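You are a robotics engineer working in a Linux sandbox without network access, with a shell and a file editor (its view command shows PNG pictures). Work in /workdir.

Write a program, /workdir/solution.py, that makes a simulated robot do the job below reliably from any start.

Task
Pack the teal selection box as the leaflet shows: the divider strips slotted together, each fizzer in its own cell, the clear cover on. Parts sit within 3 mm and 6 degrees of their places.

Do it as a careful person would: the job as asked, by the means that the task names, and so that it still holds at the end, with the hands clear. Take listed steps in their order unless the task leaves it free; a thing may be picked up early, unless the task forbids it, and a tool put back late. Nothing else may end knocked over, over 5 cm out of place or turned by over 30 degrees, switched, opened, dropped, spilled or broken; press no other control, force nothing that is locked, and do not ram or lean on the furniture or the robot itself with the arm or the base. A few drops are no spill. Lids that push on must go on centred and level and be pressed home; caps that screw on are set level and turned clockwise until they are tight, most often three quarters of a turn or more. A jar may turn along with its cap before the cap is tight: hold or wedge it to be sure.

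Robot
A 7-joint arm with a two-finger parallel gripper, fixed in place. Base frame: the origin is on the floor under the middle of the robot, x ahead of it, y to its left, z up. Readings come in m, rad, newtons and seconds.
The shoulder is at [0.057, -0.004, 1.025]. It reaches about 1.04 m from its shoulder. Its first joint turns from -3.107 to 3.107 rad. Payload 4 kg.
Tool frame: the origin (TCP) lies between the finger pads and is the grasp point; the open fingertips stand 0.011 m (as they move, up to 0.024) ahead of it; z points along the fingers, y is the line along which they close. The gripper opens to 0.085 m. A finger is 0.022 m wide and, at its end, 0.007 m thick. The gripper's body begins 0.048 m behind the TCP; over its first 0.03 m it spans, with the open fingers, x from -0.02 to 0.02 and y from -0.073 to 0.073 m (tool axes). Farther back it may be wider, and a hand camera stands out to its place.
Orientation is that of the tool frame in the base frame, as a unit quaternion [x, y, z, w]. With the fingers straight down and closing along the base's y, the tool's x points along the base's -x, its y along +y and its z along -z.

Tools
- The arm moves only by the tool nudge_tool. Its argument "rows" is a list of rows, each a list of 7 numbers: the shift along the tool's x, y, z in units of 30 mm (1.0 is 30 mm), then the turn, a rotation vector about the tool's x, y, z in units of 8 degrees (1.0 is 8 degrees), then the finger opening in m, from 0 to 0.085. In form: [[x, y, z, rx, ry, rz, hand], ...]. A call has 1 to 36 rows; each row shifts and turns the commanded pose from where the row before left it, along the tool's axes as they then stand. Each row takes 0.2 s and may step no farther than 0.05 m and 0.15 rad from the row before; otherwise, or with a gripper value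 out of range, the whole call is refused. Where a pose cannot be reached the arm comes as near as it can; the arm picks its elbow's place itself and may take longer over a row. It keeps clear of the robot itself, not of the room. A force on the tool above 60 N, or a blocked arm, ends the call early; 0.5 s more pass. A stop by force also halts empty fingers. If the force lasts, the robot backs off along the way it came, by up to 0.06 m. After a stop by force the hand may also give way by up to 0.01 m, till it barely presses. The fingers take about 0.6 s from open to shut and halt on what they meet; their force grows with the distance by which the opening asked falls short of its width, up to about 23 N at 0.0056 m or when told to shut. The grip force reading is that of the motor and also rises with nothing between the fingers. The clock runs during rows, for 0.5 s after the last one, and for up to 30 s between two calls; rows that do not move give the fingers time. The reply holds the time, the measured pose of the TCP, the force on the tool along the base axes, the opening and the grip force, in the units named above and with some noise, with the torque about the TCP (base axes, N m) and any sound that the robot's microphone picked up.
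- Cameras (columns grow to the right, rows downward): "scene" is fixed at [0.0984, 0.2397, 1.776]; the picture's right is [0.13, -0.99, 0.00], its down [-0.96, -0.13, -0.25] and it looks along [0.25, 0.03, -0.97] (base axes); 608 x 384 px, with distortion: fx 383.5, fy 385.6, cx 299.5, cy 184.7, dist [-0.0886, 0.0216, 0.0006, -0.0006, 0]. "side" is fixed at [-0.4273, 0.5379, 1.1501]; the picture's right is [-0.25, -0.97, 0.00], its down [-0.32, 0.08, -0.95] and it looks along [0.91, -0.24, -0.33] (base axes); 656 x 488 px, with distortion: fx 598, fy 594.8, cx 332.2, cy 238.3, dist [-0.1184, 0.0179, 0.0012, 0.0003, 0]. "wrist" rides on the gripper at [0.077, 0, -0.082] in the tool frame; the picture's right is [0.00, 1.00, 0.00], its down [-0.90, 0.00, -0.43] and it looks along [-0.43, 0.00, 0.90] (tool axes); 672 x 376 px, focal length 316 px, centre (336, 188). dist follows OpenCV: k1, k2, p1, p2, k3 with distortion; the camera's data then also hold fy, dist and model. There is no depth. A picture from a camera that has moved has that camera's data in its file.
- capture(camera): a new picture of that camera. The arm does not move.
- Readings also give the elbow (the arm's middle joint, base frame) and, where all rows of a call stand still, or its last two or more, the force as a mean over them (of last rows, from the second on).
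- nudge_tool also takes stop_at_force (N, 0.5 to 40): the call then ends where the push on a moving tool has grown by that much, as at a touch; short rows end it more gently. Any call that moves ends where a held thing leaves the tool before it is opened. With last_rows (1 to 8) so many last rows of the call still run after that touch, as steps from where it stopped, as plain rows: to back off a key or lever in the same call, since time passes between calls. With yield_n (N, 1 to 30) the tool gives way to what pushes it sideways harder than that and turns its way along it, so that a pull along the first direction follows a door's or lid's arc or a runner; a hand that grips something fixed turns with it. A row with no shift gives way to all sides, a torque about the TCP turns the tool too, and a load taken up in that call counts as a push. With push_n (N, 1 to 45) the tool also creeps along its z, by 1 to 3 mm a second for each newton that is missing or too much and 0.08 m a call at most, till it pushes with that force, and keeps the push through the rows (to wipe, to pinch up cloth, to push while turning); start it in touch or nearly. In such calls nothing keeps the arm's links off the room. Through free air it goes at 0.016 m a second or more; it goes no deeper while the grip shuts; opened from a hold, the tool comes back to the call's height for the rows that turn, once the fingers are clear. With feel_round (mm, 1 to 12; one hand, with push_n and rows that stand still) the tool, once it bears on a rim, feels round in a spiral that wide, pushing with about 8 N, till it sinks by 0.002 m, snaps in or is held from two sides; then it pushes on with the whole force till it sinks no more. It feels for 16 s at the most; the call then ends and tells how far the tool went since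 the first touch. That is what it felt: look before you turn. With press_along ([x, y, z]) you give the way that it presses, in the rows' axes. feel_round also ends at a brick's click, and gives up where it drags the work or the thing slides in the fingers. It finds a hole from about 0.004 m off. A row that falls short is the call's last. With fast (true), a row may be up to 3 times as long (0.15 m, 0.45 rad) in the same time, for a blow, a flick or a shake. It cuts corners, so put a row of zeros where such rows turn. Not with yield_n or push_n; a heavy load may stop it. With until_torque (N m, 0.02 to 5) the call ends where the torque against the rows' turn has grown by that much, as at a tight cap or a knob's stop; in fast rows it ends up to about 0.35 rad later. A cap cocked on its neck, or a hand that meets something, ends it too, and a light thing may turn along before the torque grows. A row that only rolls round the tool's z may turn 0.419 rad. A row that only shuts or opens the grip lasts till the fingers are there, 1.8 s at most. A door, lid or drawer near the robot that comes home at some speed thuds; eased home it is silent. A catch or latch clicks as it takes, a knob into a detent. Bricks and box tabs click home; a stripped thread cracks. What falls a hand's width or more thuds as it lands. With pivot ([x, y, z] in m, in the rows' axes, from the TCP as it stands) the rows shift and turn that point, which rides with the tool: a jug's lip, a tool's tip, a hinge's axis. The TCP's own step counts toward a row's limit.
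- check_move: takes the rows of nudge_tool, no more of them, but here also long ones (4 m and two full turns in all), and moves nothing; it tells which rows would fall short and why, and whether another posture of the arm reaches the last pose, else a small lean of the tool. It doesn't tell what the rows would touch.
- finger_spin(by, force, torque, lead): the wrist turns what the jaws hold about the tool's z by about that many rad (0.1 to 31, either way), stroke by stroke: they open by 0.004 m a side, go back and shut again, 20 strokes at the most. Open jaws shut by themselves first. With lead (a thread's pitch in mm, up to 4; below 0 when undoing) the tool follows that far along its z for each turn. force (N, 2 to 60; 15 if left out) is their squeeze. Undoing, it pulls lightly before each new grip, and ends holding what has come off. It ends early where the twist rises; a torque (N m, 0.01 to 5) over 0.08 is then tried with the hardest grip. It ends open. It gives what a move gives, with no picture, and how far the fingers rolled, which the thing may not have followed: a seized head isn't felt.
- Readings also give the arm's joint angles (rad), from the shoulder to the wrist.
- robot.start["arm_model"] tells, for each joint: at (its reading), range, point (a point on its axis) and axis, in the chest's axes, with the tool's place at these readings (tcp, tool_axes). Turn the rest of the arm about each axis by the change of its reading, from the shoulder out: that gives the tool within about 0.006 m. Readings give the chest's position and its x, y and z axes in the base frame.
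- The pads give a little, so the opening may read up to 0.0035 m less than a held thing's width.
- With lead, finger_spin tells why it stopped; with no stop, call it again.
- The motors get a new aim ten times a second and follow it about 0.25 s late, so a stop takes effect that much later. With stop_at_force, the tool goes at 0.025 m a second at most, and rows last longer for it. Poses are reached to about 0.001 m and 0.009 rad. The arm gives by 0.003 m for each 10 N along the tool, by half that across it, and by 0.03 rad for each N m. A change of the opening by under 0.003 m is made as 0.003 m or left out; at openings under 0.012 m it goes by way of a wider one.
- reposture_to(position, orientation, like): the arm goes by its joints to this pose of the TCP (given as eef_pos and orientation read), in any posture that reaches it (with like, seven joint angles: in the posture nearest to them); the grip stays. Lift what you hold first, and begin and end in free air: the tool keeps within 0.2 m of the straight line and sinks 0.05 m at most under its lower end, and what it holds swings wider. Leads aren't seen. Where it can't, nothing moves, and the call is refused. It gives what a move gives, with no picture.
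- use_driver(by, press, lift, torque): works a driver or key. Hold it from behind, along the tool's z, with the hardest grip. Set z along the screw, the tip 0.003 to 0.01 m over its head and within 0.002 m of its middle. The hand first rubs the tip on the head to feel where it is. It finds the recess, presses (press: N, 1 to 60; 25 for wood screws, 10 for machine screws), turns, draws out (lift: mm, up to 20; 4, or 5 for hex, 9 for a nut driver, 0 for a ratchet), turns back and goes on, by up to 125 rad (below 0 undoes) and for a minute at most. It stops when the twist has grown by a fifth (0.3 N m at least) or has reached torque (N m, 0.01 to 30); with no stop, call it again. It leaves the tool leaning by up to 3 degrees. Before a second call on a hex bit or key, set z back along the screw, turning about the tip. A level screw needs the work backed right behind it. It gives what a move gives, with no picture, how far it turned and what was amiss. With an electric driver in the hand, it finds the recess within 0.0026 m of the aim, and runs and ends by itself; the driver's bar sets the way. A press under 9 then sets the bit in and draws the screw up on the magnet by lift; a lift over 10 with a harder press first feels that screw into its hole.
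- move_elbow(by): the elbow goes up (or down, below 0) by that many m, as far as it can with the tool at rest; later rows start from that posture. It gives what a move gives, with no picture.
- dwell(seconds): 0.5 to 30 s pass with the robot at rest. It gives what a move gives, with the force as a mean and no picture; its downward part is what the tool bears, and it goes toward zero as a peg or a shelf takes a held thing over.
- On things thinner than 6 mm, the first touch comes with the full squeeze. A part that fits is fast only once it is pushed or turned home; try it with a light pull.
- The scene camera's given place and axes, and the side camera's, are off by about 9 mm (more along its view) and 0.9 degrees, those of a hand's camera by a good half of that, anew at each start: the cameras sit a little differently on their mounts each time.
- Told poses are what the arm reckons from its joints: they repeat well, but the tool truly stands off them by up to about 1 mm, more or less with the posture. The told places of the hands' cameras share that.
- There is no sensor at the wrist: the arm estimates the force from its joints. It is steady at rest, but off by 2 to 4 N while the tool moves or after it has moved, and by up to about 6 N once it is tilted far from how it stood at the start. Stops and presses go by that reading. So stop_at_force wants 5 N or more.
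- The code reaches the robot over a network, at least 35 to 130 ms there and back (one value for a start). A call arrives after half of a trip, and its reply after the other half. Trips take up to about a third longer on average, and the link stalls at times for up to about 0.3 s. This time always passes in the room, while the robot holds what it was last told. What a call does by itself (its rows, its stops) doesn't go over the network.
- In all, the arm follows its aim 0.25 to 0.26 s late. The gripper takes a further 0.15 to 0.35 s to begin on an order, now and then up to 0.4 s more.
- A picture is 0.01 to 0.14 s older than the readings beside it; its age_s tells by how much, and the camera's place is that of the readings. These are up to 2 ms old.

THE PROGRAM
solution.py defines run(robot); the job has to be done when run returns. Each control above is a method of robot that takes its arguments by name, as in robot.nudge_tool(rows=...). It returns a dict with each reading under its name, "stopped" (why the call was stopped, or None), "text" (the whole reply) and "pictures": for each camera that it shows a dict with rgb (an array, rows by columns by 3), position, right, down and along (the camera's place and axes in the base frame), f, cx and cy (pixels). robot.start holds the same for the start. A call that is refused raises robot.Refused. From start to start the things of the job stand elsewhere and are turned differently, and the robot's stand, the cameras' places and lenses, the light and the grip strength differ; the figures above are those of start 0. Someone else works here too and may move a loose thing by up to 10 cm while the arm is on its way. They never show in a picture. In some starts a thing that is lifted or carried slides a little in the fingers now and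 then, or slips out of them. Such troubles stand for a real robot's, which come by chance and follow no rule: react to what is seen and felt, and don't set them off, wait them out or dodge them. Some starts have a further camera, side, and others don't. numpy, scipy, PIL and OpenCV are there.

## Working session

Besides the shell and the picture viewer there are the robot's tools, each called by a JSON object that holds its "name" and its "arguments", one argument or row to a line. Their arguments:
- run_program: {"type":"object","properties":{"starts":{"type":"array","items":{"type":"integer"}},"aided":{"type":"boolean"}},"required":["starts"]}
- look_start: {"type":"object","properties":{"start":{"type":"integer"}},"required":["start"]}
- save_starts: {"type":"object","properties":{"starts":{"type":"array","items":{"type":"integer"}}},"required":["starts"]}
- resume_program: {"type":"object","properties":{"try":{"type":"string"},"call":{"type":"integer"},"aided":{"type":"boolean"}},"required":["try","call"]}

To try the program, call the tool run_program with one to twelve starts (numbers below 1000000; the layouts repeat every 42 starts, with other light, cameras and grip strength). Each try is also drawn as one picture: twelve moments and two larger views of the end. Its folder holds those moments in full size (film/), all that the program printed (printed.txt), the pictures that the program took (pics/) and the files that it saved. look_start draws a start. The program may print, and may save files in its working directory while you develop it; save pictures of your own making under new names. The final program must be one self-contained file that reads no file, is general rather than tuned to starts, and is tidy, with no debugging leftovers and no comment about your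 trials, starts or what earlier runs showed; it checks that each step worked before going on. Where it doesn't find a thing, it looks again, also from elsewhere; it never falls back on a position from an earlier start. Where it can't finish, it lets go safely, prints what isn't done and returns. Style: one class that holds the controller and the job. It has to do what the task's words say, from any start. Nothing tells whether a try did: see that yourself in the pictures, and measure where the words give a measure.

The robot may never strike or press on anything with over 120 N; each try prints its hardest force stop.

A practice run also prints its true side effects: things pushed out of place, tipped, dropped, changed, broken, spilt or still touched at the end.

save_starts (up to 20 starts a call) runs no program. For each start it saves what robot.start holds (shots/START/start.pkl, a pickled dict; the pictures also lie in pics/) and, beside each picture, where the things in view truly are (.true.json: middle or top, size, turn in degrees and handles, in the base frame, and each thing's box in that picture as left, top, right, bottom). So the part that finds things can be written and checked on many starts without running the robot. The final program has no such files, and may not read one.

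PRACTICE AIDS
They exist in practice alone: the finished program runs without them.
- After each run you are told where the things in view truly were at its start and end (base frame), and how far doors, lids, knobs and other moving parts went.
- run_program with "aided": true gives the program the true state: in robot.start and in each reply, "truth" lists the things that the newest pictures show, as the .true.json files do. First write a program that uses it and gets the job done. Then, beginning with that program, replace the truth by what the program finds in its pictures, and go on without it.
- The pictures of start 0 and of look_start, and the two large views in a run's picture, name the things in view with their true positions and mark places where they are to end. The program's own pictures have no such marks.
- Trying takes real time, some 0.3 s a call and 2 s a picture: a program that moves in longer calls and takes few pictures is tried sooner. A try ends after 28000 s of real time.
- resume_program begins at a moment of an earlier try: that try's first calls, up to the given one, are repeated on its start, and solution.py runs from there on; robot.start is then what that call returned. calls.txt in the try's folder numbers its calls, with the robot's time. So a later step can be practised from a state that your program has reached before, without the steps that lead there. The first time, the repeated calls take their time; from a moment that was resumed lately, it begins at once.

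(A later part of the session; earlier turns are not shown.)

```bash
cd /workdir && cat src/c_cam.py src/d_box.py
```

```text
    # ------------------------------------------------------------------ the cameras

    def look(self, camera="wrist"):
        picture = self.robot.capture(camera=camera)["pictures"][camera]
        view = self.view_of(picture)
        if camera == "wrist":
            view.tool = view.told @ inverse(CAMERA)
            view.opening = self.reading["grip_width"]
            self.bias = view.tool[:3, 3] - self.reading["eef_pos"]
            self.mask_fingers(view)
        return view

    @staticmethod
    def view_of(picture):
        told = np.eye(4)
        u, _, v = np.linalg.svd(np.array([picture["right"], picture["down"], picture["along"]]).T)
        told[:3, :3], told[:3, 3] = u @ v, picture["position"]
        rgb = np.asarray(picture["rgb"], np.float32)
        return SimpleNamespace(rgb=rgb, told=told, tool=None, free=np.ones(rgb.shape[:2], np.float32),
                               focal=np.array([picture["f"], picture.get("fy", picture["f"])]),
                               centre=np.array([picture["cx"], picture["cy"]]) - 0.5,
                               dist=picture.get("dist"))

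    def eye(self, view, mount=None):
        if view.tool is None:
            return view.told
        return view.tool @ nudged(CAMERA, self.mount if mount is None else mount)

    def project(self, view, points, mount=None):
        seen = apply(inverse(self.eye(view, mount)), points)
        flat = seen[..., :2] / np.maximum(seen[..., 2:], MM)
        if view.dist is not None:
            square = np.minimum((flat ** 2).sum(-1, keepdims=True), 1.5)
            flat = flat * (1 + view.dist[0] * square + view.dist[1] * square ** 2)
        return flat * view.focal + view.centre

    def blank(self, view, points, margin, free=None):
        hull = cv2.convexHull(np.clip(self.project(view, points), -4000, 4000).astype(np.int32))
        free = view.free if free is None else free
        cv2.fillConvexPoly(free, hull, 0)
        cv2.polylines(free, [hull], True, 0, 2 * margin)

    def mask_fingers(self, view):
        tip, half = finger_reach(view.opening), view.opening / 2
        margin = 3 if self.mount.any() else 18
        for side in (1, -1):
            pad = grid([-0.011, 0.011], [half, half + 0.008], [tip, tip - 0.04])
            link = grid([-0.016, 0.016], [half, half + 0.035], [tip - 0.038, -0.05])
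            for part in (pad, link):
                self.blank(view, apply(view.tool, part * [1, side, 1]), margin)
        cv2.rectangle(view.free, (0, 0), view.free.shape[::-1], 0, 6)

    def aim(self, point, distance, heading, lean=0.0, aside=0.0):
        """The tool pose from which a point is seen from this far, tipped and raised as reach and room ask."""
        tool = hand_pose((0, 0, 0), heading, lean)
        tool = shifted(tool, -apply(tool @ CAMERA, (-aside, -0.08 * distance, distance)))
        axis = np.cross(point, UP) / np.hypot(*point[:2])
        for tip in np.arange(0, 0.8, 0.04):
            goal = shifted(turn(axis * tip) @ tool, point)
            hand = apply(goal, corners(hand_blocks(WIDE)))
            lift = max(TABLE + CLEAR - hand[:, 2].min(), 0)
            while self.back_gap(hand + UP * lift) < 0.012:
                lift += 0.01
            goal = shifted(goal, UP * lift)
            if self.spare_reach(goal) > 0.012:
                break
        return goal

    def plan_view(self, view, middle, half, height, cell):
        """The picture laid on a level plane: colours, where they are known, and each cell's place."""
        steps = np.arange(-half, half, cell)
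        places = grid(middle[0] + steps, middle[1] + steps, [TABLE + height]).reshape(len(steps), -1, 3)
        pixels = self.project(view, places)
        return sample(view.rgb, pixels), sample(view.free, pixels), places

    @staticmethod
    def match(scores, places, patches, yaws):
        """Best score and pose of a pattern of (x, y, half length, half width, weight) patches."""
        cell = places[1, 0, 0] - places[0, 0, 0]
        size = int(max(np.hypot(abs(x) + a, abs(y) + b) for x, y, a, b, _ in patches) / cell) + 2
        steps = np.arange(-size, size + 1) * cell
        best = (-np.inf, None)
        for yaw in yaws:
            local = grid(steps, steps) @ pose(yaw=yaw)[:2, :2]
            kernel = 0
            for x, y, a, b, weight in patches:
                inside = ramp(np.abs(local - (x, y)) - (a, b), cell / 2, -cell / 2).prod(1)
                kernel = kernel + weight * inside / inside.sum()
            response = cv2.filter2D(scores.astype(np.float32), -1, kernel.reshape(len(steps), -1),
                                    borderType=cv2.BORDER_CONSTANT)
            peak = np.unravel_index(response.argmax(), response.shape)
            if response[peak] > best[0]:
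                best = (response[peak], pose(*places[peak], yaw))
        return best

    def edges(self, view, frame, outline, cue, reach):
        """Seeks a thing's outline across each of its points: points, pixels, normals, found, in view."""
        points, tangents, outward = outline
        at = self.project(view, apply(frame, points))
        along = self.project(view, apply(frame, points + 1e-3 * tangents)) - at
        along /= np.linalg.norm(along, axis=1, keepdims=True) + 1e-12
        normal = along[:, ::-1] * (1, -1)
        away = self.project(view, apply(frame, points + 1e-4 * outward)) - at
        normal *= np.where((normal * away).sum(1, keepdims=True) < 0, -1, 1)
        steps = np.arange(-reach - 3, reach + 3.1, 0.5)
        line = at[:, None] + steps[:, None] * normal[:, None]
        signal, like = cue(sum(sample(view.rgb, line + side * along[:, None]) for side in (-1.5, 0, 1.5)) / 3)
        fall = signal[:, :-2] - signal[:, 2:]
        if fall.ndim == 3:
            fall = np.linalg.norm(fall, axis=2)
        like = np.maximum(like[:, :-12], like[:, 3:-9])
        score = np.sqrt(np.maximum(fall[:, 5:-5], 0)) * like * sample(view.free, line[:, 6:-6])
        each = np.arange(len(points))[:, None]
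        peak = (score * (1 - 0.4 * (steps[6:-6] / reach) ** 2)).argmax(1)[:, None]
        near = peak + 5 + np.arange(-3, 4)
        weight = np.maximum(fall[each, near] - 0.5 * fall[each, peak + 5], 0) + 1e-9
        offset = (weight * steps[near + 1]).sum(1) / weight.sum(1)
        found = score[each, peak][:, 0] > 1.8
        return points, at + offset[:, None] * normal, normal, found, sample(view.free, at[:, None])[:, 0] > 0.5

    def fit(self, views, start, seek, freedom, reaches, axes=None):
        """Fits a pose to the edges that seek finds; freedom is the doubt along and about the axes.

        Gives the pose and the share of the outline in view that lies on an edge."""
        frame, total = start, np.zeros(6)
        basis = np.kron(np.eye(2), (start if axes is None else axes)[:3, :3]) * np.maximum(freedom, 1e-9)
        for reach in reaches:
            found = [(view, *seek(view, frame, reach)) for view in views]
            scale = max(reach / 4, 0.6)
            for _ in range(3):
                matrix, vector, agree = np.eye(6), -total, []
                for view, points, pixels, normals, weight, visible in found:
                    eye, points = self.eye(view), apply(frame, points)
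                    seen = apply(inverse(eye), points)
                    flat = seen[:, :2] / np.maximum(seen[:, 2:], MM)
                    error = ((flat * view.focal + view.centre - pixels) * normals).sum(1)
                    slope = np.c_[normals, -(normals * flat).sum(1)] @ eye[:3, :3].T
                    slope *= view.focal[0] / np.maximum(seen[:, 2:], MM)
                    slope = np.c_[slope, np.cross(points - frame[:3, 3], slope)] @ basis
                    agree.append((weight * ramp(np.abs(error), 1.8, 0.8))[visible])
                    weight = weight * visible / (scale ** 2 + error ** 2 + error ** 4 / (3 * scale) ** 2)
                    matrix = matrix + slope.T @ (slope * weight[:, None])
                    vector = vector - slope.T @ (weight * error)
                total = total + np.linalg.solve(matrix, vector)
                frame = nudged(start, basis @ total)
        agree = np.concatenate(agree)
        return frame, agree.sum() / max(len(agree), 20)

    # ------------------------------------------------------------------ the box and the leaflet

    def seek_box(self, view, frame, reach, axes=(0, 1)):
        eye = apply(inverse(frame), self.eye(view)[:3, 3])
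        return self.edges(view, frame, box_sides(TRAY, PLINTH, RIM, eye, axes), teal_cue, reach)

    def spot_box(self, view, middle, half):
        rgb, free, places = self.plan_view(view, middle, half, RIM, 0.004)
        a, b = TRAY
        patches = [(0, s * (b - 0.006), a, 0.005, 0.3) for s in (1, -1)]
        patches += [(s * (a - 0.006), 0, 0.005, b, 0.2) for s in (1, -1)]
        patches += [(0, s * (b + 0.016), a, 0.005, -0.5) for s in (1, -1)]
        patches += [(s * (a + 0.016), 0, 0.005, b, -0.5) for s in (1, -1)]
        score, frame = self.match(teal_cue(rgb)[1] * free, places, patches, np.arange(0, 180, 4) * DEG)
        return score, shifted(frame, -UP * RIM)

    def fit_box(self, view, start, doubt=0.01):
        reaches = (14, 8, 4, 3) if doubt > 0.003 else (5, 3, 3)
        return self.fit([view], start, self.seek_box, (doubt, doubt, 0, 0, 0, 8 * doubt), reaches)

    def survey(self, point):
        """A picture from high over a point."""
        heading = np.arctan2(point[1], point[0]) - np.pi if self.leaflet is None else yaw_of(self.leaflet) - np.pi / 2
        tool = hand_pose((point[0], point[1], TABLE + SURVEY), heading, 0.25)
        self.travel(shifted(tool, -0.02 * tool[:3, 0]))
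        return self.look()

    def find_box(self):
        """Seeks the box where it was last, or where the fixed camera sees teal, then all round."""
        if self.box is None:
            hint = self.spot_box(self.look("scene"), (0.3, 0.3), 0.7)[1][:3, 3]
        else:
            hint = self.box[:3, 3]
        bearing = np.arctan2(hint[1], hint[0])
        others = [0.6 * np.array([np.cos(bearing + a), np.sin(bearing + a)]) for a in (0, 0.6, -0.6, 1.2, -1.2)]
        for point in [hint[:2] * min(1, 0.72 / np.linalg.norm(hint[:2]))] + others:
            view = self.survey(point)
            score, frame = self.spot_box(view, point, 0.5)
            if score > 0.45:
                frame, share = self.fit_box(view, frame)
                if share > 0.4:
                    if self.box is not None and np.cos(yaw_of(frame) - yaw_of(self.box)) < 0:
                        frame = frame @ pose(yaw=np.pi)
                    self.box = frame
                    return view
        raise RuntimeError("the box was not found")

    def find_leaflet(self, view):
        rgb, free, places = self.plan_view(view, self.box[:2, 3], 0.4, 0, 0.004)
        half = LEAFLET_WIDTH / 2
        patches = [(0, 0.012, half - 0.004, 0.01, 1), (0, -0.008, half, 0.005, -1)]
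        patches += [(s * (half + 0.016), 0.006, 0.008, 0.006, -0.2) for s in (1, -1)]
        facing = np.arctan2(self.box[1, 3], self.box[0, 3]) - np.pi / 2
        score, frame = self.match(white_cue(rgb)[1] * free, places, patches, facing + np.arange(-45, 46) * DEG)
        if score > 0.4:
            self.leaflet = frame
            sheet = grid(np.linspace(-half, half, 60), np.linspace(0.003, 0.1, 20), [0])
            pixels = self.project(view, apply(frame @ turn([LEAFLET_SLOPE, 0, 0]), sheet))[None]
            paper = sample(view.rgb, pixels)
            self.white = np.median(chroma(paper[white_cue(paper)[1] * sample(view.free, pixels) > 0.5]), axis=0)
        return score > 0.4

    def calibrate(self):
        """Finds how the camera sits on its mount, from views of the box with the hand turned."""
        facing = yaw_of(self.leaflet) - np.pi / 2
        views, frames = [], []
        for spin, distance, lean, aside in ((0, 0.3, 0.2, 0.14), (0, 0.3, 0.2, -0.14), (0, 0.18, 0, 0),
                                            (-85, 0.28, 0.2, 0.14), (-85, 0.28, 0.2, -0.14),
                                            (85, 0.21, 0.35, 0), (85, 0.23, 0, 0)):
            self.travel(self.aim(self.box[:3, 3] + UP * RIM, distance, facing + spin * DEG, lean, aside))
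            views.append(self.look())
            frames.append(self.fit([views[-1]], self.box, self.seek_box, (0.01, 0.01, 0.005, 0, 0, 0.05), (20, 10, 5))[0])
        box = self.box
        for reach in (5, 4, 3, 3):
            found = [self.seek_box(view, frame, reach) for view, frame in zip(views, frames)]

            def errors(q):
                frame = pose(q[6], q[7], TABLE, q[8])
                return np.concatenate([((self.project(view, apply(frame, points), q[:6]) - pixels) * normals).sum(1)[ok & seen]
                                       for view, (points, pixels, normals, ok, seen) in zip(views, found)])

            start = np.r_[self.mount, box[:2, 3], yaw_of(box)]
            q = least_squares(errors, start, x_scale=0.01, loss="soft_l1", f_scale=0.4).x
            self.mount, box = q[:6], pose(q[6], q[7], TABLE, q[8])
            frames = [box] * len(views)
        shares = [self.fit([view], box, self.seek_box, np.zeros(6), (3,))[1] for view in views]
        self.note("calibration", self.mount[:3] / MM, self.mount[3:] / DEG, shares, np.median(np.abs(errors(q))), box)
        if min(shares) < 0.55:
            self.mount = np.zeros(6)
            return False
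        self.box = box
        return True

    def read_label(self):
        """Turns the box's frame so that the label is on its -y wall."""
        nearer = 0 if self.box[:2, 1] @ self.box[:2, 3] > 0 else np.pi
        for flip in (nearer, nearer + np.pi):
            frame = self.box @ pose(yaw=flip)
            options = [self.aim(frame[:3, 3], 0.3, yaw_of(frame) + a, 0, -0.15 * np.cos(a)) for a in (0, np.pi)]
            self.travel(min(options, key=lambda tool: abs(self.turn_to(tool))))
            view = self.look()
            frame, share = self.fit_box(view, frame)
            label = grid(np.linspace(-0.025, 0.025, 20), [-TRAY[1]], np.linspace(0.015, 0.022, 4))
            teal = teal_cue(sample(view.rgb, self.project(view, apply(frame, label))[None]))[1].mean()
            self.note("label", share, teal)
            if share > 0.5 and teal < 0.5:
                self.box = frame
                return True
        return False

    def watch_box(self, view, close=False):
        """Updates the box's pose from a picture; false if it isn't where it was.

        From afar, sides and ends both have to fit; a close picture may show only some of them."""
        frame, share = self.fit_box(view, self.box, 0.001 if close else 0.01)
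        shares = [self.fit([view], frame, partial(self.seek_box, axes=[axis]), np.zeros(6), (3,))[1] for axis in (0, 1)]
        self.note("box", share, shares, inverse(self.box) @ frame)
        if share > 0.4 and (close or min(shares) > 0.3):
            self.box = frame
            return True
        return close

    def take_stock(self):
        for _ in range(3):
            view = self.find_box()
            if not self.find_leaflet(view) and not self.find_leaflet(self.survey(self.box[:2, 3] * 1.1)):
                continue
            if self.calibrate() and self.read_label():
                return
        raise RuntimeError("the box and the leaflet could not be measured")
```

```bash
cd /workdir && cat src/e_hold.py src/f_strip.py
```

```text
    # ------------------------------------------------------------------ taking and carrying a part

    def refit(self, part, views, start, freedom, reaches, axes=None):
        return self.fit(views, start, partial(part.seek, part), freedom, reaches, axes)

    def take(self, part, grasp, width):
        """Comes down on a grasp, shuts the fingers and lifts; false if the part isn't in them."""
        opening = self.opening
        self.move(grasp @ pose(z=-0.02))
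        self.move(grasp, grasp, step=0.004, stop_at_force=8)
        self.note("at grasp", inverse(grasp) @ self.tool)
        if np.linalg.norm(self.tool[:3, 3] - grasp[:3, 3]) > 0.003 or not max(width - 0.006, MM) < self.grip(0) < width + 0.004:
            self.note("missed", self.reading["grip_width"], width)
            self.release(opening)
            return False
        self.part, self.held = part, inverse(self.tool) @ part.frame
        self.held[1, 3] = (inverse(grasp) @ part.frame)[1, 3]
        self.note("T:gripped", part, self.tool @ self.held, self.reading["grip_width"], width, self.reading["finger_force"], self.held)
        self.move(shifted(self.tool, UP * 0.015), step=0.005)
        return self.holding()

    def holding(self):
        """Whether the part is still in the fingers; if it isn't, notes where it left them."""
        if self.part is not None and self.reading["stopped"]:
            self.grip(0)
        if self.part is not None and self.reading["grip_width"] < MM:
            self.note("LOST", self.part.name, self.tool)
            self.part.frame, self.part = self.tool @ self.held, None
        return self.part is not None

    def carry(self, goal, move):
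        """Moves a held part, going on after a stop; false if it is lost on the way."""
        for _ in range(3):
            arrived = move(goal)
            if not self.holding() or arrived:
                return self.holding()
        raise RuntimeError("the arm could not carry the " + self.part.name)

    def release(self, opening):
        if self.part is not None:
            self.part.frame, self.part = self.tool @ self.held, None
        self.grip(opening)
        self.move(self.tool @ pose(z=-0.035), step=0.01)

    def best_place(self, part, held):
        """Of a part's equal places in the box, the one that the arm reaches best, after its cost."""
        tools = [self.box @ part.place @ spin @ inverse(held) for spin in part.turns]
        costs = [self.strain(tool) + 1000 * max(0.006 - self.back_gap(apply(tool, corners(hand_blocks(0.04)))), 0)
                 for tool in tools]
        return min(costs), part.place @ part.turns[np.argmin(costs)]

    def see_held(self, view):
        part = self.part
        frame, share = self.refit(part, [view], view.tool @ self.held, part.play, (8, 5, 3, 3),
                                  pose(yaw=heading_of(view.tool)))
        self.note("T:held", part, frame, share, inverse(view.tool @ self.held) @ frame)
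        if share > 0.5:
            self.held = inverse(view.tool) @ frame
        if part is not self.cover:
            self.blank(view, apply(frame, part.points), 3)

    def bring(self, heights):
        """Takes the held part over its place, measuring it and the box at each height on the way down.

        Gives the tool's pose with the part in its place, or None if the part is lost."""
        level = 0
        for _ in range(len(heights) + 4):
            if level == 0:
                place = self.best_place(self.part, self.held)[1]
            goal = shifted(self.box @ place @ inverse(self.held), UP * heights[level])
            if not self.carry(goal, self.move if level else self.travel):
                return None
            view = self.look()
            self.see_held(view)
            if self.watch_box(view, level > 0):
                level += 1
            else:
                self.find_box()
                level = 0
                if not self.holding():
                    return None
            if level == len(heights):
                return self.box @ place @ inverse(self.held)
        raise RuntimeError("the box could not be seen under the " + self.part.name)

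    def ease_in(self, seat, swing, force):
        """Down to a seat, circling a little so that the held part finds its way in; gives the height left."""
        heights = np.arange(self.tool[2, 3] - seat[2, 3], 0.002, -0.00035)
        way = [shifted(seat, (swing * np.cos(k), swing * np.sin(k), height)) for k, height in enumerate(heights)]
        self.follow(way + [shifted(seat, UP * height * MM) for height in (1.5, 1, 0, -1, -1.5, -1.5)], stop_at_force=force)
        self.note("eased", swing, inverse(seat) @ self.tool, self.reading["ft_force"], self.reading["moment"])
        return self.tool[2, 3] - seat[2, 3]

    def misplacement(self, part):
        """How far a part is from the nearest of its places, in length and in angle."""
        errors = [inverse(self.box @ part.place @ spin) @ part.frame for spin in part.turns]
        error = min(errors, key=lambda error: abs(yaw_of(error)))
        self.note("T:misplacement", part, part.frame, error)
        angle = tilt_of(error) if len(errors) > 6 else np.linalg.norm(rotvec(error))
        return np.linalg.norm(error[:3, 3]), angle

    def view_round(self, point, distance, stands):
        """Pictures of a point from several (turn from facing the robot, lean) stands."""
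        views = []
        for spin, lean in stands:
            self.travel(self.aim(point, distance, yaw_of(self.leaflet) + (spin - 90) * DEG, lean))
            views.append(self.look())
        return views

    # ------------------------------------------------------------------ the dividers

    def seek_strip(self, strip, view, frame, reach):
        """Seeks the whole outline of a held strip, and the top edge of one that stands."""
        half, side = strip.length / 2, STRIP_THICK / 2
        if strip is self.part:
            outline = box_sides((half, side), -STRIP_HEIGHT, 0, apply(inverse(frame), self.eye(view)[:3, 3]))
            balance = np.exp(-np.insert(self.white, 1, 0))
            return self.edges(view, frame, outline, lambda rgb: (contrast(rgb * balance), white_cue(rgb)[1]), reach)
        stops = [-half, half]
        if strip.length == LONG:
            stops = np.sort(np.r_[stops, grid(PITCH[0] * np.arange(-1, 2), [-0.0026, 0.0026]).sum(1)])
        lines = []
        for a, b in np.reshape(stops, (-1, 2)):
            lines += [((a + 0.003, s * side, 0), (b - 0.003, s * side, 0), (0, s, 0), int((b - a) / 0.004)) for s in (1, -1)]
            lines += [((x, -side / 3, 0), (x, side / 3, 0), (s, 0, 0), 4) for x, s in ((a, -1), (b, 1))]
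        return self.edges(view, frame, segments(lines), white_cue, reach)

    def find_rack(self):
        """Finds the strips that are still on their board, by the pattern of their top edges."""
        waiting = [strip for strip in self.strips if not strip.packed]
        patches = [(strip.rack[0], strip.rack[1] + aside, strip.length / 2, 0.0015, weight / len(waiting))
                   for strip in waiting for aside, weight in ((0, 1), (0.008, -0.24), (-0.008, -0.24))]
        for across in (0.3, 0.2, 0.4, -0.3):
            point = self.box[:3, 3] + across * self.leaflet[:3, 0] - 0.04 * self.leaflet[:3, 1]
            view, = self.view_round(point, 0.36, [(0, 0.3)])
            rgb, free, places = self.plan_view(view, point, 0.25, BOARD + STRIP_HEIGHT, 0.0012)
            low = np.log(rgb.min(-1) + 20)
            ridge = ramp(low - cv2.morphologyEx(low, cv2.MORPH_OPEN, np.ones((6, 6))), 0.05, 0.35) * free
            score, frame = self.match(ridge, places, patches, yaw_of(self.leaflet) + np.arange(-24, 25, 1.5) * DEG)
            self.note("rack", score, frame)
            if score > 0.4:
                for strip in waiting:
                    strip.frame = frame @ pose(*strip.rack)
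                return
        raise RuntimeError("the divider strips were not found")

    def pick_strip(self, strip):
        """Takes a standing strip so that its near end is right under the camera."""
        grasps = [spin @ hand_pose((0.07 - strip.length / 2, 0, 0.011 * np.sin(lean) - 0.0125), 0, lean) @ pose(z=-finger_reach(0))
                  for spin in strip.turns for lean in np.arange(0, 31, 5) * DEG]
        grasp = min(grasps, key=lambda grasp: self.strain(strip.frame @ grasp) + self.best_place(strip, inverse(grasp))[0]
                    + 2 * np.arccos(-grasp[2, 2]))
        self.opening = 0.014
        for move, back, up, doubt in ((self.travel, 0.02, 0.07, 0.006), (self.move, 0, 0.026, 0.002)):
            move(strip.frame @ grasp @ pose(x=back, z=-up))
            frame, share = self.refit(strip, [self.look()], strip.frame, (doubt, doubt, 0, 0, 0, 6 * doubt), (8, 5, 3, 3))
            self.note("T:strip", strip, frame, share, inverse(strip.frame) @ frame)
            if share < 0.5:
                return False
            strip.frame = frame
        return self.take(strip, strip.frame @ grasp, STRIP_THICK)

    def insert_strip(self):
        for swing in (0.0008, 0.0014, 0.002):
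            seat = self.bring((0.07, 0.03))
            if seat is None:
                return
            self.move(shifted(seat, UP * 0.026))
            if self.ease_in(seat, swing, 10) < 0.0025 or not self.holding():
                break
        self.release(0.014)

    def check_strip(self, strip):
        """Measures a strip in the box from both sides; true if it is seated."""
        seat = self.box @ strip.place
        heading = min((yaw_of(seat), yaw_of(seat) + np.pi), key=lambda a: abs(wrap(a - heading_of(self.tool))))
        views = []
        for aside in (-0.06, 0.06):
            self.travel(self.aim(seat[:3, 3], 0.1 + strip.length / 2, heading, 0.25, aside))
            views.append(self.look())
            if not self.watch_box(views[-1]):
                self.find_box()
        frame, share = self.refit(strip, views, self.box @ strip.place, (0.002, 0.002, 0.003, 0, 0.03, 0.02), (6, 4, 3, 3))
        self.note("check", share)
        if share < 0.5:
            return False
        strip.frame = frame
        length, angle = self.misplacement(strip)
        return length < 0.0025 and angle * strip.length < 0.003

    def fit_dividers(self):
        self.find_rack()
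        for strip in self.strips:
            for _ in range(4):
                if not self.pick_strip(strip):
                    self.find_rack()
                    continue
                self.insert_strip()
                strip.packed = self.check_strip(strip)
                if strip.packed:
                    break
            else:
                raise RuntimeError("the " + strip.name + " could not be seated")
```

```bash
cd /workdir && cat src/g_fizz.py
```

```text
    # ------------------------------------------------------------------ seeing the fizzers

    def tint(self, fizzer, rgb):
        """How far colours are from a fizzer's, which may be paler or deeper by the light."""
        seen = chroma(rgb) - self.white
        depth = np.clip(seen @ fizzer.colour / (fizzer.colour @ fizzer.colour), 0.78, 1.6)
        off = np.linalg.norm(seen - depth[..., None] * fizzer.colour, axis=-1) / (0.6 + 0.4 * depth)
        return off + 0.2 * ramp(rgb.max(-1), 55, 25)

    def seek_fizzer(self, fizzer, view, frame, reach):
        """Seeks the outline where rays from the middle last cross the edges of the fizzer's hull."""
        rings = fizzer.points.reshape(4, -1, 3)
        starts, ends = np.vstack([*rings, *rings[:-1]]), np.vstack([*np.roll(rings, 1, 1), *rings[1:]])
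        angles = np.arange(72) * 5 * DEG + 0.01
        rays = np.c_[np.cos(angles), np.sin(angles)].astype(np.float32)
        across = rays[:, ::-1] * np.float32([1, -1])
        centre = self.project(view, frame[:3, 3])
        a, b = ((self.project(view, apply(frame, p)) - centre).T.astype(np.float32) for p in (starts, ends))
        share = across @ a / (across @ (a - b) + 1e-9)
        outermost = np.where((share >= 0) & (share <= 1), rays @ a + share * (rays @ (b - a)), -1).argmax(1)
        tangents = (ends - starts)[outermost]
        points = starts[outermost] + share[np.arange(len(rays)), outermost, None] * tangents
        return self.edges(view, frame, (points, tangents, points),
                          lambda rgb: (contrast(rgb), 0.5 + 0.5 * ramp(self.tint(fizzer, rgb), 0.35, 0.1)), reach)

    def spot_fizzer(self, fizzer, view, middle, half):
        """Places where a patch of a fizzer's colour and size stands out, best first, after their scores."""
        rgb, free, places = self.plan_view(view, middle, half, 0.024, 0.002)
        like = ramp(self.tint(fizzer, cv2.GaussianBlur(rgb, (0, 0), 0.8)), 0.13, 0.05) * free
        radius = np.hypot(*np.mgrid[-17:18, -17:18]) * 0.002
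        disc, ring = radius < 0.016, (radius > 0.026) & (radius < 0.034)
        score = cv2.filter2D(like, -1, disc / disc.sum() - 1.5 * ring / ring.sum())
        peaks = (score == cv2.dilate(score, np.ones((17, 17)))) & (score > 0.25)
        spots = sorted(zip(score[peaks], places[peaks]), key=lambda spot: -spot[0])
        return [(value, place) for value, place in spots if self.back_gap(place[None] - UP * 0.02) > 0.004]

    def fizzer_guesses(self, fizzer, point):
        """Poses in which a fizzer may rest at a point: upright, on its head, tilted, or on a side."""
        period = 2 * np.pi / len(fizzer.turns)
        yaws = np.arange(0, period - 1e-6, period / np.ceil(period / (30.1 * DEG)))
        tilts = [(0, 0, 0), (np.pi, 0, 0), (0.35, 0, 0), (-0.35, 0, 0), (0, 0.35, 0), (0, -0.35, 0)]
        rolls = {"heart": (0, 125, -125), "egg": (90, -90)}.get(fizzer.shape, (fizzer.closing / DEG + 90,))
        return ([pose(*point) @ turn(tilt) @ pose(yaw=yaw) for yaw in yaws for tilt in tilts]
                + [pose(*point, yaw) @ turn([-np.pi / 2, 0, 0]) @ pose(yaw=roll * DEG)
                   for yaw in np.arange(12) * 30 * DEG for roll in rolls])

    def measure_fizzer(self, fizzer, views, point):
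        """The best of all resting poses near a point, and the share of its outline that is seen."""
        matrix, vector = np.eye(3) * 0.01, point * 0.01
        for view in views:
            eye = self.eye(view)[:3, 3]
            for _, spot in self.spot_fizzer(fizzer, view, point, 0.05)[:1]:
                off_ray = np.eye(3) - np.outer(spot - eye, spot - eye) / np.sum((spot - eye) ** 2)
                matrix, vector = matrix + off_ray, vector + off_ray @ eye
        freedom = (0.004, 0.004, 0.004, 0.1, 0.1, 0.2)
        fits = [self.refit(fizzer, views, guess, freedom, (11, 7, 5))
                for guess in self.fizzer_guesses(fizzer, np.linalg.solve(matrix, vector))]
        fits.sort(key=lambda fit: -fit[1])
        fits = [self.refit(fizzer, views, frame, freedom, (7, 5, 4, 4)) for frame, _ in fits[:10]]
        fits += [self.refit(fizzer, views, frame @ turn([0, np.pi, 0]), freedom, (7, 5, 4, 4)) for frame, _ in fits[:3]]

        def merit(fit):
            foot = apply(fit[0], fizzer.points)[:, 2].min() - TABLE
            rests = (FLOOR,) if self.over_box(fit[0][:3, 3]) else (0, BOARD)
            return fit[1] + 0.02 * fit[0][2, 2] - 0.06 * ramp(np.abs(foot - np.array(rests)).min(), 0.001, 0.003)

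        self.note("fits", [(round(tilt_of(f[0]) / DEG), f[1], merit(f)) for f in sorted(fits, key=merit)[::-1][:7]])
        return max(fits, key=merit)

    def over_box(self, point):
        return np.all(np.abs(apply(inverse(self.box), point)[:2]) < TRAY)

    def survey_fizzers(self, point, distance=0.34):
        """Notes where the loose fizzers show in a picture over a point."""
        view, = self.view_round(point, distance, [(0, 0.3)])
        self.note_fizzers(view, point, distance)
        return view

    def note_fizzers(self, view, point, half):
        for fizzer in self.fizzers:
            if not fizzer.packed:
                spots = [spot for score, spot in self.spot_fizzer(fizzer, view, point, half) if score > 0.5]
                if spots and (fizzer.spot is None or min(np.linalg.norm(np.array(spots) - fizzer.spot, axis=1)) > 0.02):
                    fizzer.spot = spots[0]

    def fizzer_leads(self, fizzer):
        """Places to look for a fizzer: where it was last, then what shows in pictures along the table."""
        if fizzer.spot is not None:
            yield fizzer.spot
        for across, back in ((-0.27, -0.02), (-0.08, -0.06), (-0.4, -0.06), (-0.2, 0.04), (0.2, -0.04)):
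            point = self.box[:3, 3] + across * self.leaflet[:3, 0] + back * self.leaflet[:3, 1]
            spots = self.spot_fizzer(fizzer, self.survey_fizzers(point), point, 0.34)
            self.note("leads", spots[:3])
            yield from (spot for _, spot in spots[:2])

    def find_fizzer(self, fizzer):
        self.opening = WIDE
        for point in self.fizzer_leads(fizzer):
            top, = self.view_round(point, 0.19, [(0, 0.35)])
            spots = self.spot_fizzer(fizzer, top, point, 0.13)
            if not spots:
                continue
            point = max(spots, key=lambda spot: spot[0] - 5 * np.linalg.norm(spot[1] - point))[1]
            self.note_fizzers(top, point, 0.13)
            views = [top] + self.view_round(point, 0.17, [(-70, -0.15), (70, -0.15)])
            frame, share = self.measure_fizzer(fizzer, views, point)
            self.note("T:fizzer", fizzer, frame, share)
            if share > 0.62:
                fizzer.frame, fizzer.spot = frame, frame[:3, 3]
                return
        raise RuntimeError("the " + fizzer.name + " was not found")

    # ------------------------------------------------------------------ packing the fizzers

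    def fizzer_grasps(self, fizzer):
        """Ways to take a fizzer where it rests: cost, tool pose and width."""
        frame = fizzer.frame
        if abs(frame[2, 2]) > 0.65:
            base = frame if frame[2, 2] > 0 else frame @ turn([0, np.pi, 0])
            headings = {round(fizzer.closing / DEG + 360 / len(fizzer.turns) * k + flip) % 360
                        for k in range(len(fizzer.turns)) for flip in (90, 270)}
            depths = ((-0.0045, 0), (-0.007, 1.5), (-0.009, 3))
        else:
            base, headings = pose(*frame[:3, 3], np.arctan2(frame[1, 2], frame[0, 2])), (0, 90, 180, 270)
            depths = ((0.004, 0), (0.001, 0.5), (-0.004, 2), (-0.008, 3))
        for heading, lean in grid(list(headings), np.arange(-20, 56, 5)) * DEG:
            tool = base @ hand_pose((0, 0, 0), heading, lean)
            across = apply(inverse(tool) @ frame, fizzer.points)[:, 1]
            for depth, cost in depths:
                grasp = tool @ pose(y=(across.max() + across.min()) / 2, z=depth - finger_reach(np.ptp(across)))
                yield cost + abs(lean) + self.strain(grasp), grasp, np.ptp(across)

    def fits_cell(self, held):
        """Whether a fizzer held like this can go straight into its cell."""
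        return held[2, 2] < -np.cos(32 * DEG)

    def tilt_left(self, held, lean):
        """A cost for how a held fizzer would stand when let go at this lean of the hand."""
        tilt = tilt_of(hand_pose((0, 0, 0), 0, lean) @ held)
        return 2 * tilt + 6 * ramp(tilt, 25 * DEG, 45 * DEG) + 6 * ramp(tilt, 115 * DEG, 135 * DEG)

    def plan_grasp(self, fizzer):
        """The best grasp and opening, for the pick as for what has to follow it."""
        best = (np.inf,)
        for cost, grasp, width in sorted(self.fizzer_grasps(fizzer), key=lambda option: option[0]):
            if cost > best[0]:
                break
            held = inverse(grasp) @ fizzer.frame
            if self.fits_cell(held):
                cost += self.best_place(fizzer, held)[0] + 4 * np.arccos(min(-held[2, 2], 1))
            else:
                cost += 6 + min(self.tilt_left(held, lean) for lean in SET_DOWN_LEANS)
            for room, tight in ((0.013, 0), (0.007, 0.7)):
                if cost + tight < best[0]:
                    total = cost + tight + self.crowding(grasp, width + room, fizzer)
                    best = min(best, (total, grasp, width, width + room), key=lambda option: option[0])
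        self.note("grasp", best[0], best[1], inverse(best[1]) @ fizzer.frame, best[2:])
        if best[0] > 45:
            raise RuntimeError("the " + fizzer.name + " is out of the fingers' reach")
        return best[1:]

    def bare_spots(self):
        """Places near the box where the red table top is bare, after the room around them."""
        point = self.box[:3, 3] - 0.08 * self.leaflet[:3, 0] - 0.07 * self.leaflet[:3, 1]
        rgb, free, places = self.plan_view(self.survey_fizzers(point), point, 0.2, 0, 0.003)
        bare = (chroma(cv2.GaussianBlur(rgb, (0, 0), 1))[..., 0] - self.white[0] > 0.5) & (free > 0.5)
        for fizzer in self.fizzers:
            if fizzer.spot is not None:
                bare &= np.linalg.norm(places[..., :2] - fizzer.spot[:2], axis=2) > 0.025
        room = cv2.distanceTransform(np.pad(bare, 1).astype(np.uint8), cv2.DIST_L2, 5)[1:-1:4, 1:-1:4] * 0.003
        roomy = np.argsort(-room, axis=None)[:30]
        return list(zip(room.ravel()[roomy], places[::4, ::4].reshape(-1, 3)[roomy]))

    def set_down(self, spots):
        """Puts the held fizzer on the table, turned as nearly upright as the hand can."""
        fizzer, options = self.part, []
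        opening = self.reading["grip_width"] + 0.016
        for heading, lean in grid(np.arange(12) * 30 * DEG, SET_DOWN_LEANS):
            tool = hand_pose((0, 0, 0), heading, lean)
            low = min(apply(tool @ self.held, fizzer.points)[:, 2].min(),
                      apply(tool, corners(hand_blocks(opening)))[:, 2].min() - BOARD - MM)
            for room, spot in spots:
                goal = shifted(tool, spot - (tool @ self.held)[:3, 3] * (1, 1, 0) - UP * low)
                options.append((self.tilt_left(self.held, lean) + self.strain(goal) + 6 * ramp(room, 0.05, 0.02)
                                + self.crowding(goal, opening, fizzer), goal))
        cost, goal = min(options, key=lambda option: option[0])
        self.note("set down", cost, goal, goal @ self.held, tilt_of(goal @ self.held) / DEG)
        if self.carry(shifted(goal, UP * 0.015), self.travel):
            self.move(goal, step=0.003, stop_at_force=7)
            self.release(opening)

    def move_fizzer(self, fizzer):
        """Takes a measured fizzer to its cell, or a step nearer to standing; true if it was let go in its cell."""
        grasp, width, opening = self.plan_grasp(fizzer)
        held = inverse(grasp) @ fizzer.frame
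        spots = None if self.fits_cell(held) else self.bare_spots()
        self.opening = opening
        self.travel(grasp @ pose(z=-0.05))
        frame, share = self.refit(fizzer, [self.look()], fizzer.frame, (0.001, 0.001, 0, 0, 0, 0.02), (5, 4, 3),
                                  pose())
        self.note("T:before grasp", fizzer, frame, share, inverse(fizzer.frame) @ frame)
        if share < 0.5:
            return False
        fizzer.frame = frame
        if not self.take(fizzer, frame @ inverse(held), width):
            return False
        if spots is not None:
            self.set_down(spots)
            return False
        seat = self.bring((0.065, 0.033))
        if seat is None:
            return False
        tips = apply(seat, corners(hand_blocks(width)))[:, 2].min()
        goal = shifted(seat, UP * max(TABLE + RIM + 0.0007 - tips, 0))
        self.move(shifted(goal, UP * 0.012), step=0.008)
        self.move(goal, goal, step=0.003, stop_at_force=7)
        self.note("placed", inverse(seat) @ self.tool, inverse(goal) @ self.tool)
        if not self.holding():
            return False
        self.release(width + 0.006)
        return True

    def check_fizzer(self, fizzer):
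        """Measures a fizzer in its cell from above; true if it sits in its place."""
        self.travel(self.aim((self.box @ fizzer.place)[:3, 3], 0.165, heading_of(self.tool), 0.35))
        view = self.look()
        if not self.watch_box(view):
            self.find_box()
            return False
        frame, share = self.refit(fizzer, [view], self.box @ fizzer.place, (0.003, 0.003, 0, 0, 0, 0.1), (8, 5, 4, 3))
        self.note("check", share)
        if share < 0.7:
            return False
        fizzer.frame, fizzer.spot = frame, frame[:3, 3]
        return self.sits_well(fizzer)

    def sits_well(self, fizzer):
        length, angle = self.misplacement(fizzer)
        return length < 0.002 and angle < 3.5 * DEG

    def fill_cells(self):
        for fizzer in self.fizzers:
            for _ in range(8):
                self.find_fizzer(fizzer)
                fizzer.packed = self.sits_well(fizzer) or self.move_fizzer(fizzer) and self.check_fizzer(fizzer)
                fizzer.spot = fizzer.frame[:3, 3]
                if fizzer.packed:
                    break
            else:
                raise RuntimeError("the " + fizzer.name + " could not be put in its place")
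```

```bash
cd /workdir && cat src/h_cover.py src/z_run.py dev/build.sh dev/hooks.py dev/rp.py dev/v.py; ls dev runs | head -80
```

```text
    # ------------------------------------------------------------------ the cover

    def ribbon_cue(self, rgb):
        tint = chroma(rgb) - self.white
        return rgb @ (0.3, -1.3, 1), ramp(tint[..., 0], 0.25, 0.45) * ramp(tint[..., 1], 0.06, 0.16)

    def seek_cover(self, cover, view, frame, reach):
        """Seeks the ribbon, and the faint haze that the clear walls lay over what is behind them."""
        eye = apply(inverse(frame), self.eye(view)[:3, 3])
        lines = [((x * RIBBON, y * 0.016, COVER_HEIGHT), (x * RIBBON, y * (COVER[1] - 0.003), COVER_HEIGHT), (x, 0, 0), 14)
                 for x, y in grid((1, -1), (1, -1))]
        ends = box_sides((RIBBON + 0.002, COVER[1] + 0.0008), 0, COVER_HEIGHT, eye, (1,))
        found = [self.edges(view, frame, outline, cue, reach) for outline, cue in
                 ((segments(lines), self.ribbon_cue), (ends, self.ribbon_cue), (box_sides(COVER, 0, COVER_HEIGHT, eye), haze_cue))]
        return [np.concatenate(column) for column in zip(*found)]

    def spot_cover(self, view, middle, half, height):
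        rgb, free, places = self.plan_view(view, middle, half, height + COVER_HEIGHT + 0.004, 0.002)
        patches = [(0, 0, RIBBON, 0.055, 0.6), (0, 0, 0.02, 0.008, 0.4)]
        patches += [(x, y, 0.006, 0.016, -0.25) for x, y in grid((0.017, -0.017), (0.04, -0.04))]
        score, frame = self.match(self.ribbon_cue(rgb)[1] * free, places, patches, np.arange(0, 180, 3) * DEG)
        return score, shifted(frame, -UP * (COVER_HEIGHT + 0.004))

    def find_cover(self):
        self.opening = WIDE
        points = [self.box[:3, 3] + across * self.leaflet[:3, 0] for across in (0.3, 0.15, 0.42, 0, -0.25)]
        for point in points if self.cover.frame is None else [self.cover.frame[:3, 3]] + points:
            view, = self.view_round(point, 0.36, [(0, 0.3)])
            score, frame = self.spot_cover(view, point, 0.3, BOARD)
            self.note("cover spot", score, frame)
            if score < 0.45:
                continue
            point = frame[:3, 3] + UP * COVER_HEIGHT
            views = self.view_round(point, 0.22, [(0, 0.35), (-80, 0.1), (80, 0.1)])
            fits = [self.refit(self.cover, views, self.spot_cover(views[0], point, 0.1, height)[1],
                               (0.005, 0.005, 0.005, 0.05, 0.05, 0.05), (16, 10, 6, 4, 3)) for height in (BOARD, 0.02, 0.036)]
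            frame, share = max(fits, key=lambda fit: fit[1])
            self.note("T:cover", self.cover, frame, share)
            if share > 0.5:
                self.cover.frame = frame
                return
        raise RuntimeError("the cover was not found")

    def pick_cover(self):
        """Takes the cover by its bow, leaning enough for the camera to see its near end."""
        cover = self.cover
        grasps = [spin @ hand_pose((0, 0, COVER_HEIGHT + 0.003 + 0.011 * np.sin(lean)), 0, lean) @ pose(z=-finger_reach(BOW))
                  for spin in cover.turns for lean in np.arange(15, 46, 5) * DEG]
        grasp = min(grasps, key=lambda grasp: self.strain(cover.frame @ grasp) + self.best_place(cover, inverse(grasp))[0]
                    + 2 * np.arccos(-grasp[2, 2]))
        self.opening = BOW + 0.016
        self.travel(cover.frame @ grasp @ pose(z=-0.05))
        frame, share = self.refit(cover, [self.look()], cover.frame, (0.002, 0.002, 0, 0, 0, 0.02), (6, 4, 3))
        self.note("T:before grasp", cover, frame, share, inverse(cover.frame) @ frame)
        if share < 0.45:
            return False
        cover.frame = frame
        return self.take(cover, frame @ grasp, BOW)

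    def seat_cover(self):
        for swing in (0.0008, 0.0016, 0.0025):
            seat = self.bring((0.065, 0.032))
            if seat is None:
                return
            self.move(shifted(seat, UP * 0.024))
            if self.ease_in(seat, swing, 12) < 0.003 or not self.holding():
                break
        self.release(BOW + 0.016)

    def check_cover(self):
        seat = self.box @ self.cover.place
        views = self.view_round(seat[:3, 3] + UP * COVER_HEIGHT, 0.22, [(-60, 0), (60, 0)])
        self.watch_box(views[-1])
        frame, share = self.refit(self.cover, views, self.box @ self.cover.place,
                                  (0.003, 0.003, 0.003, 0.03, 0.03, 0.02), (8, 5, 4, 3))
        self.note("check", share)
        if share < 0.5:
            return False
        self.cover.frame = frame
        length, angle = self.misplacement(self.cover)
        return length < 0.0028 and angle < 1.5 * DEG

    def put_cover_on(self):
        for _ in range(5):
            self.find_cover()
            if self.pick_cover():
                self.seat_cover()
                self.cover.packed = self.check_cover()
                if self.cover.packed:
                    return
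        raise RuntimeError("the cover could not be seated")

    # ------------------------------------------------------------------ the job

    def let_go(self):
        """Lowers whatever is still held until it touches, and takes the hand away."""
        if self.holding():
            self.move(shifted(self.tool, UP * (TABLE - self.tool[2, 3])), step=0.005, stop_at_force=6)
            self.release(self.reading["grip_width"] + 0.014)
        self.move(shifted(self.tool, UP * max(TABLE + 0.22 - self.tool[2, 3], 0)))

    def run(self):
        try:
            self.take_stock()
            self.fit_dividers()
            self.fill_cells()
            self.put_cover_on()
            print("The box is packed.")
        except (RuntimeError, self.robot.Refused) as trouble:
            left = [part.name for part in (*self.strips, *self.fizzers, self.cover) if not part.packed]
            print(f"Stopped because {trouble}. Not in place: {', '.join(left)}.")
        self.let_go()


def run(robot):
    Packer(robot).run()
#!/bin/bash
cd /workdir; cat src/*.py dev/hooks.py $1 > solution.py; cat src/*.py dev/hooks.py > dev/sol.py; python3 -c "import ast;ast.parse(open('solution.py').read())"


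# ---- development hooks
import pickle as _pk, time as _tm
def _fmt(a):
    if isinstance(a, np.ndarray) and a.shape == (4, 4):
        return "<%.1f %.1f %.1f | %.2f %.2f %.2f>" % (*(a[:3, 3] * 1e3), *(rotvec(a) / DEG))
    if isinstance(a, (np.ndarray, list, tuple)):
        return "[" + " ".join(_fmt(x) for x in a) + "]"
    if isinstance(a, (float, np.floating)):
        return "%.4f" % a if 0 < abs(a) < 0.1 else "%.2f" % a
    return str(a)
class _Rec:
    def __init__(s, robot):
        s._r = robot; s.start = robot.start; s.Refused = robot.Refused; s.log = []; s.n = 0; s.pics = 0
    def __getattr__(s, name):
        def call(**kw):
            out = getattr(s._r, name)(**kw); s.n += 1
            keep = dict(out); keep["pictures"] = {c: {k: v for k, v in p.items() if k != "rgb"} for c, p in out["pictures"].items()}
            s.pics += bool(keep["pictures"])
            s.log.append((name, kw, keep))
            if out.get("stopped"): _note(None, "STOP", out["stopped"])
            if "sound" in out["text"] or "hear" in out["text"]: _note(None, "SOUND", [l for l in out["text"].split("\n") if "sound" in l or "hear" in l])
            return out
        return call
_LOG = []; _REC = [None]
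def _note(self, *a):
    r = _REC[0]
    if isinstance(a[0], str) and a[0].startswith("T:"):
        part, frame = a[1], a[2]; a = (a[0][2:], part.name) + a[2:]
        key = {"middle": "short", "left": "short", "right": "short"}.get(part.name.split()[0], part.name.split()[0])
        tr = next((o["truth"] for n, k, o in r.log[::-1] if n == "capture" and o.get("truth")), None) if r else None
        tr = [t for t in (tr["things"] if isinstance(tr, dict) else tr or []) if key in t["name"] and "board" not in t["name"]]
        if tr:
            lo, hi = part.points.min(0), part.points.max(0) + (UP * 0.0178 if key == "cover" else 0)
            c = apply(frame, (lo + hi) / 2); t = min(tr, key=lambda t: np.linalg.norm(t["centre"] - c))
            a += ("| true-est", np.round((t["centre"] - c) * 1e3, 1), "yaw %.1f" % (wrap(t["yaw"] * DEG - yaw_of(frame), 2 * np.pi / len(part.turns)) / DEG), "tilt %s/%.1f" % (t["tilt"], tilt_of(frame) / DEG))
    _LOG.append("%d/%d " % (r.n, r.pics) + " ".join(_fmt(x) for x in a) if r else " ".join(_fmt(x) for x in a))
    if not r: print(_LOG[-1])
Packer.note = _note
def run(robot):
    rec = _REC[0] = _Rec(robot); t0 = _tm.time(); p = Packer(rec)
    try:
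        _main(p)
    finally:
        open("notes.txt", "w").write("\n".join(_LOG) + "\n")
        _pk.dump(dict(log=rec.log, mount=p.mount, start={k: v for k, v in robot.start.items() if k != "pictures"}), open("log.pkl", "wb"))
        print("real %.0f s, cpu %.0f s, %d pictures" % (_tm.time() - t0, _tm.process_time(), rec.pics))
def _main(p):
    p.run()
import sys,pickle,glob,json,time; sys.path.insert(0,'/workdir/dev')
import sol
from sol import *
from mont import mont
from types import SimpleNamespace as NS
np.set_printoptions(precision=3,suppress=True,linewidth=200)
F=sol._fmt
def load(run):
    """a Packer with the run's mount, and the run's views (index = picture count in the notes)"""
    d=glob.glob('/workdir/runs/%s_*'%run if '_' not in run else '/workdir/runs/'+run.replace('_','_start'))[0]; L=pickle.load(open(d+'/log.pkl','rb'))
    fs=[f for f in sorted(glob.glob(d+'/pics/*.png')) if '/000_' not in f]
    p=Packer(NS(start=L['start'])); p.mount=L['mount']; V=[None]; rd=L['start']
    for name,kw,out in L['log']:
        if 'eef_pos' in out: rd=out
        for c,pic in out['pictures'].items():
            pic=dict(pic); pic['rgb']=cv2.imread(fs[len(V)-1])[:,:,::-1]
            v=p.view_of(pic); v.truth=out.get('truth'); v.reading=rd; v.file=fs[len(V)-1]
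            if c=='wrist':
                v.tool=v.told@inverse(CAMERA); v.opening=rd['grip_width']; p.mask_fingers(v)
            V.append(v)
    p.L=L
    return p,V
def show(v,crop=None,sc=1,pts=(),gain=1):
    im=cv2.resize((v.rgb[:,:,::-1]*gain).clip(0,255).astype(np.uint8),None,fx=sc,fy=sc,interpolation=cv2.INTER_CUBIC)
    for P,col in pts:
        for x in np.reshape(P,(-1,2)):
            if np.all(np.abs(x)<5000): cv2.circle(im,tuple(int(k) for k in np.round(((x+.5)*sc-.5)*8)),8,col,-1,cv2.LINE_AA,3)
    if crop is not None:
        c=[int(k*sc) for k in crop]; im=np.pad(im,((400,400),(400,400),(0,0)))[c[1]+400:c[3]+400,c[0]+400:c[2]+400]
    return np.ascontiguousarray(im)
def save(ims,cols): cv2.imwrite('/workdir/dev/m.png',mont(ims,cols))
def load7():
    L=pickle.load(open('/workdir/runs/007_start0/log.pkl','rb'))
    p=Packer(NS(start=pickle.load(open('/workdir/shots/0/start.pkl','rb')))); p.mount=np.load('/workdir/dev/q0.npy')[:6]; V=[]
    for e in L:
        v=p.view_of(e['pic']); v.tool=v.told@inverse(CAMERA); v.opening=e['read']['grip_width']; v.truth=e['truth']; v.tag=e['tag']; p.mask_fingers(v); V.append(v)
    return p,V
def tags(run):
    d='/workdir/runs/'+run.replace('_','_start'); out={}
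    for l in open(d+'/notes.txt'):
        w=l.split()
        if len(w)>2 and w[1]=='TAG': out.setdefault(w[2],[]).append(int(w[0].split('/')[1]))
    return out
def recal(p,views,box):
    p.mount=np.zeros(6)
    frames=[p.fit([v],box,p.seek_box,(0.01,0.01,0.005,0,0,0.05),(20,10,5))[0] for v in views]
    for reach in (5,4,3,3):
        found=[p.seek_box(v,f,reach) for v,f in zip(views,frames)]
        def errors(q):
            frame=pose(q[6],q[7],TABLE,q[8])
            return np.concatenate([((p.project(v,apply(frame,pt),q[:6])-px)*n).sum(1)[ok&seen] for v,(pt,px,n,ok,seen) in zip(views,found)])
        q=least_squares(errors,np.r_[p.mount,box[:2,3],yaw_of(box)],x_scale=0.01,loss="soft_l1",f_scale=0.5).x
        p.mount,box=q[:6],pose(q[6],q[7],TABLE,q[8]); frames=[box]*len(views)
    p.box=box
def things(v):
    t=v.truth or []
    return {x['name'].replace(' fizzer',''):x for x in (t['things'] if isinstance(t,dict) else t)}
def data(run):
    import os
    p,V=load(run); G=tags(run); d='/workdir/runs/'+run.replace('_','_start')
    l=[l for l in open(d+'/notes.txt') if ' stock ' in l][0].replace('<',' ').replace('>',' ').replace('|',' ').split()
    x=[float(k) for k in l[2:]]; p.leaflet=pose(x[6]*MM,x[7]*MM,TABLE,x[11]*DEG); p.box=pose(x[0]*MM,x[1]*MM,TABLE,x[5]*DEG)
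    if run.startswith('011'):
        if os.path.exists(d+'/cal.pkl'): p.mount,p.box=pickle.load(open(d+'/cal.pkl','rb'))
        else: recal(p,V[3:G['survey'][0]],p.box); pickle.dump((p.mount,p.box),open(d+'/cal.pkl','wb'))
    return p,V,G
RUNS=['011_%d'%s for s in (8,9,22,25,10,4)]
"""v.py run i j k... : show the run's pictures by their count in the notes"""
from rp import *
p,V=load(sys.argv[1]); ims=[]
for i in sys.argv[2:]:
    im=show(V[int(i)]); cv2.putText(im,i,(5,20),0,.7,(0,255,255),2); ims.append(im[:376,:672] if im.shape[0]>=376 and im.shape[1]>=672 else cv2.resize(im,(672,376)))
save(ims,2)
dev:
base.py
build.sh
design.py
fitbox.py
fz.py
fz2.py
fz3.py
hooks.py
m.png
m2.png
mont.py
mp.py
q0.npy
rp.py
shape.py
sol.py
t1.py
t2.py
t3.py
t4.py
t5.py
t6.py
t7.py
t8.py
truth.py
v.py
vis.py
x_collect.py

runs:
002_start1
005_start0
006_start0
007_start0
008_start0
009_start0
010_start0
011_start10
011_start22
011_start25
011_start4
011_start8
011_start9
012_start0
012_start1
012_start25
012_start3
```

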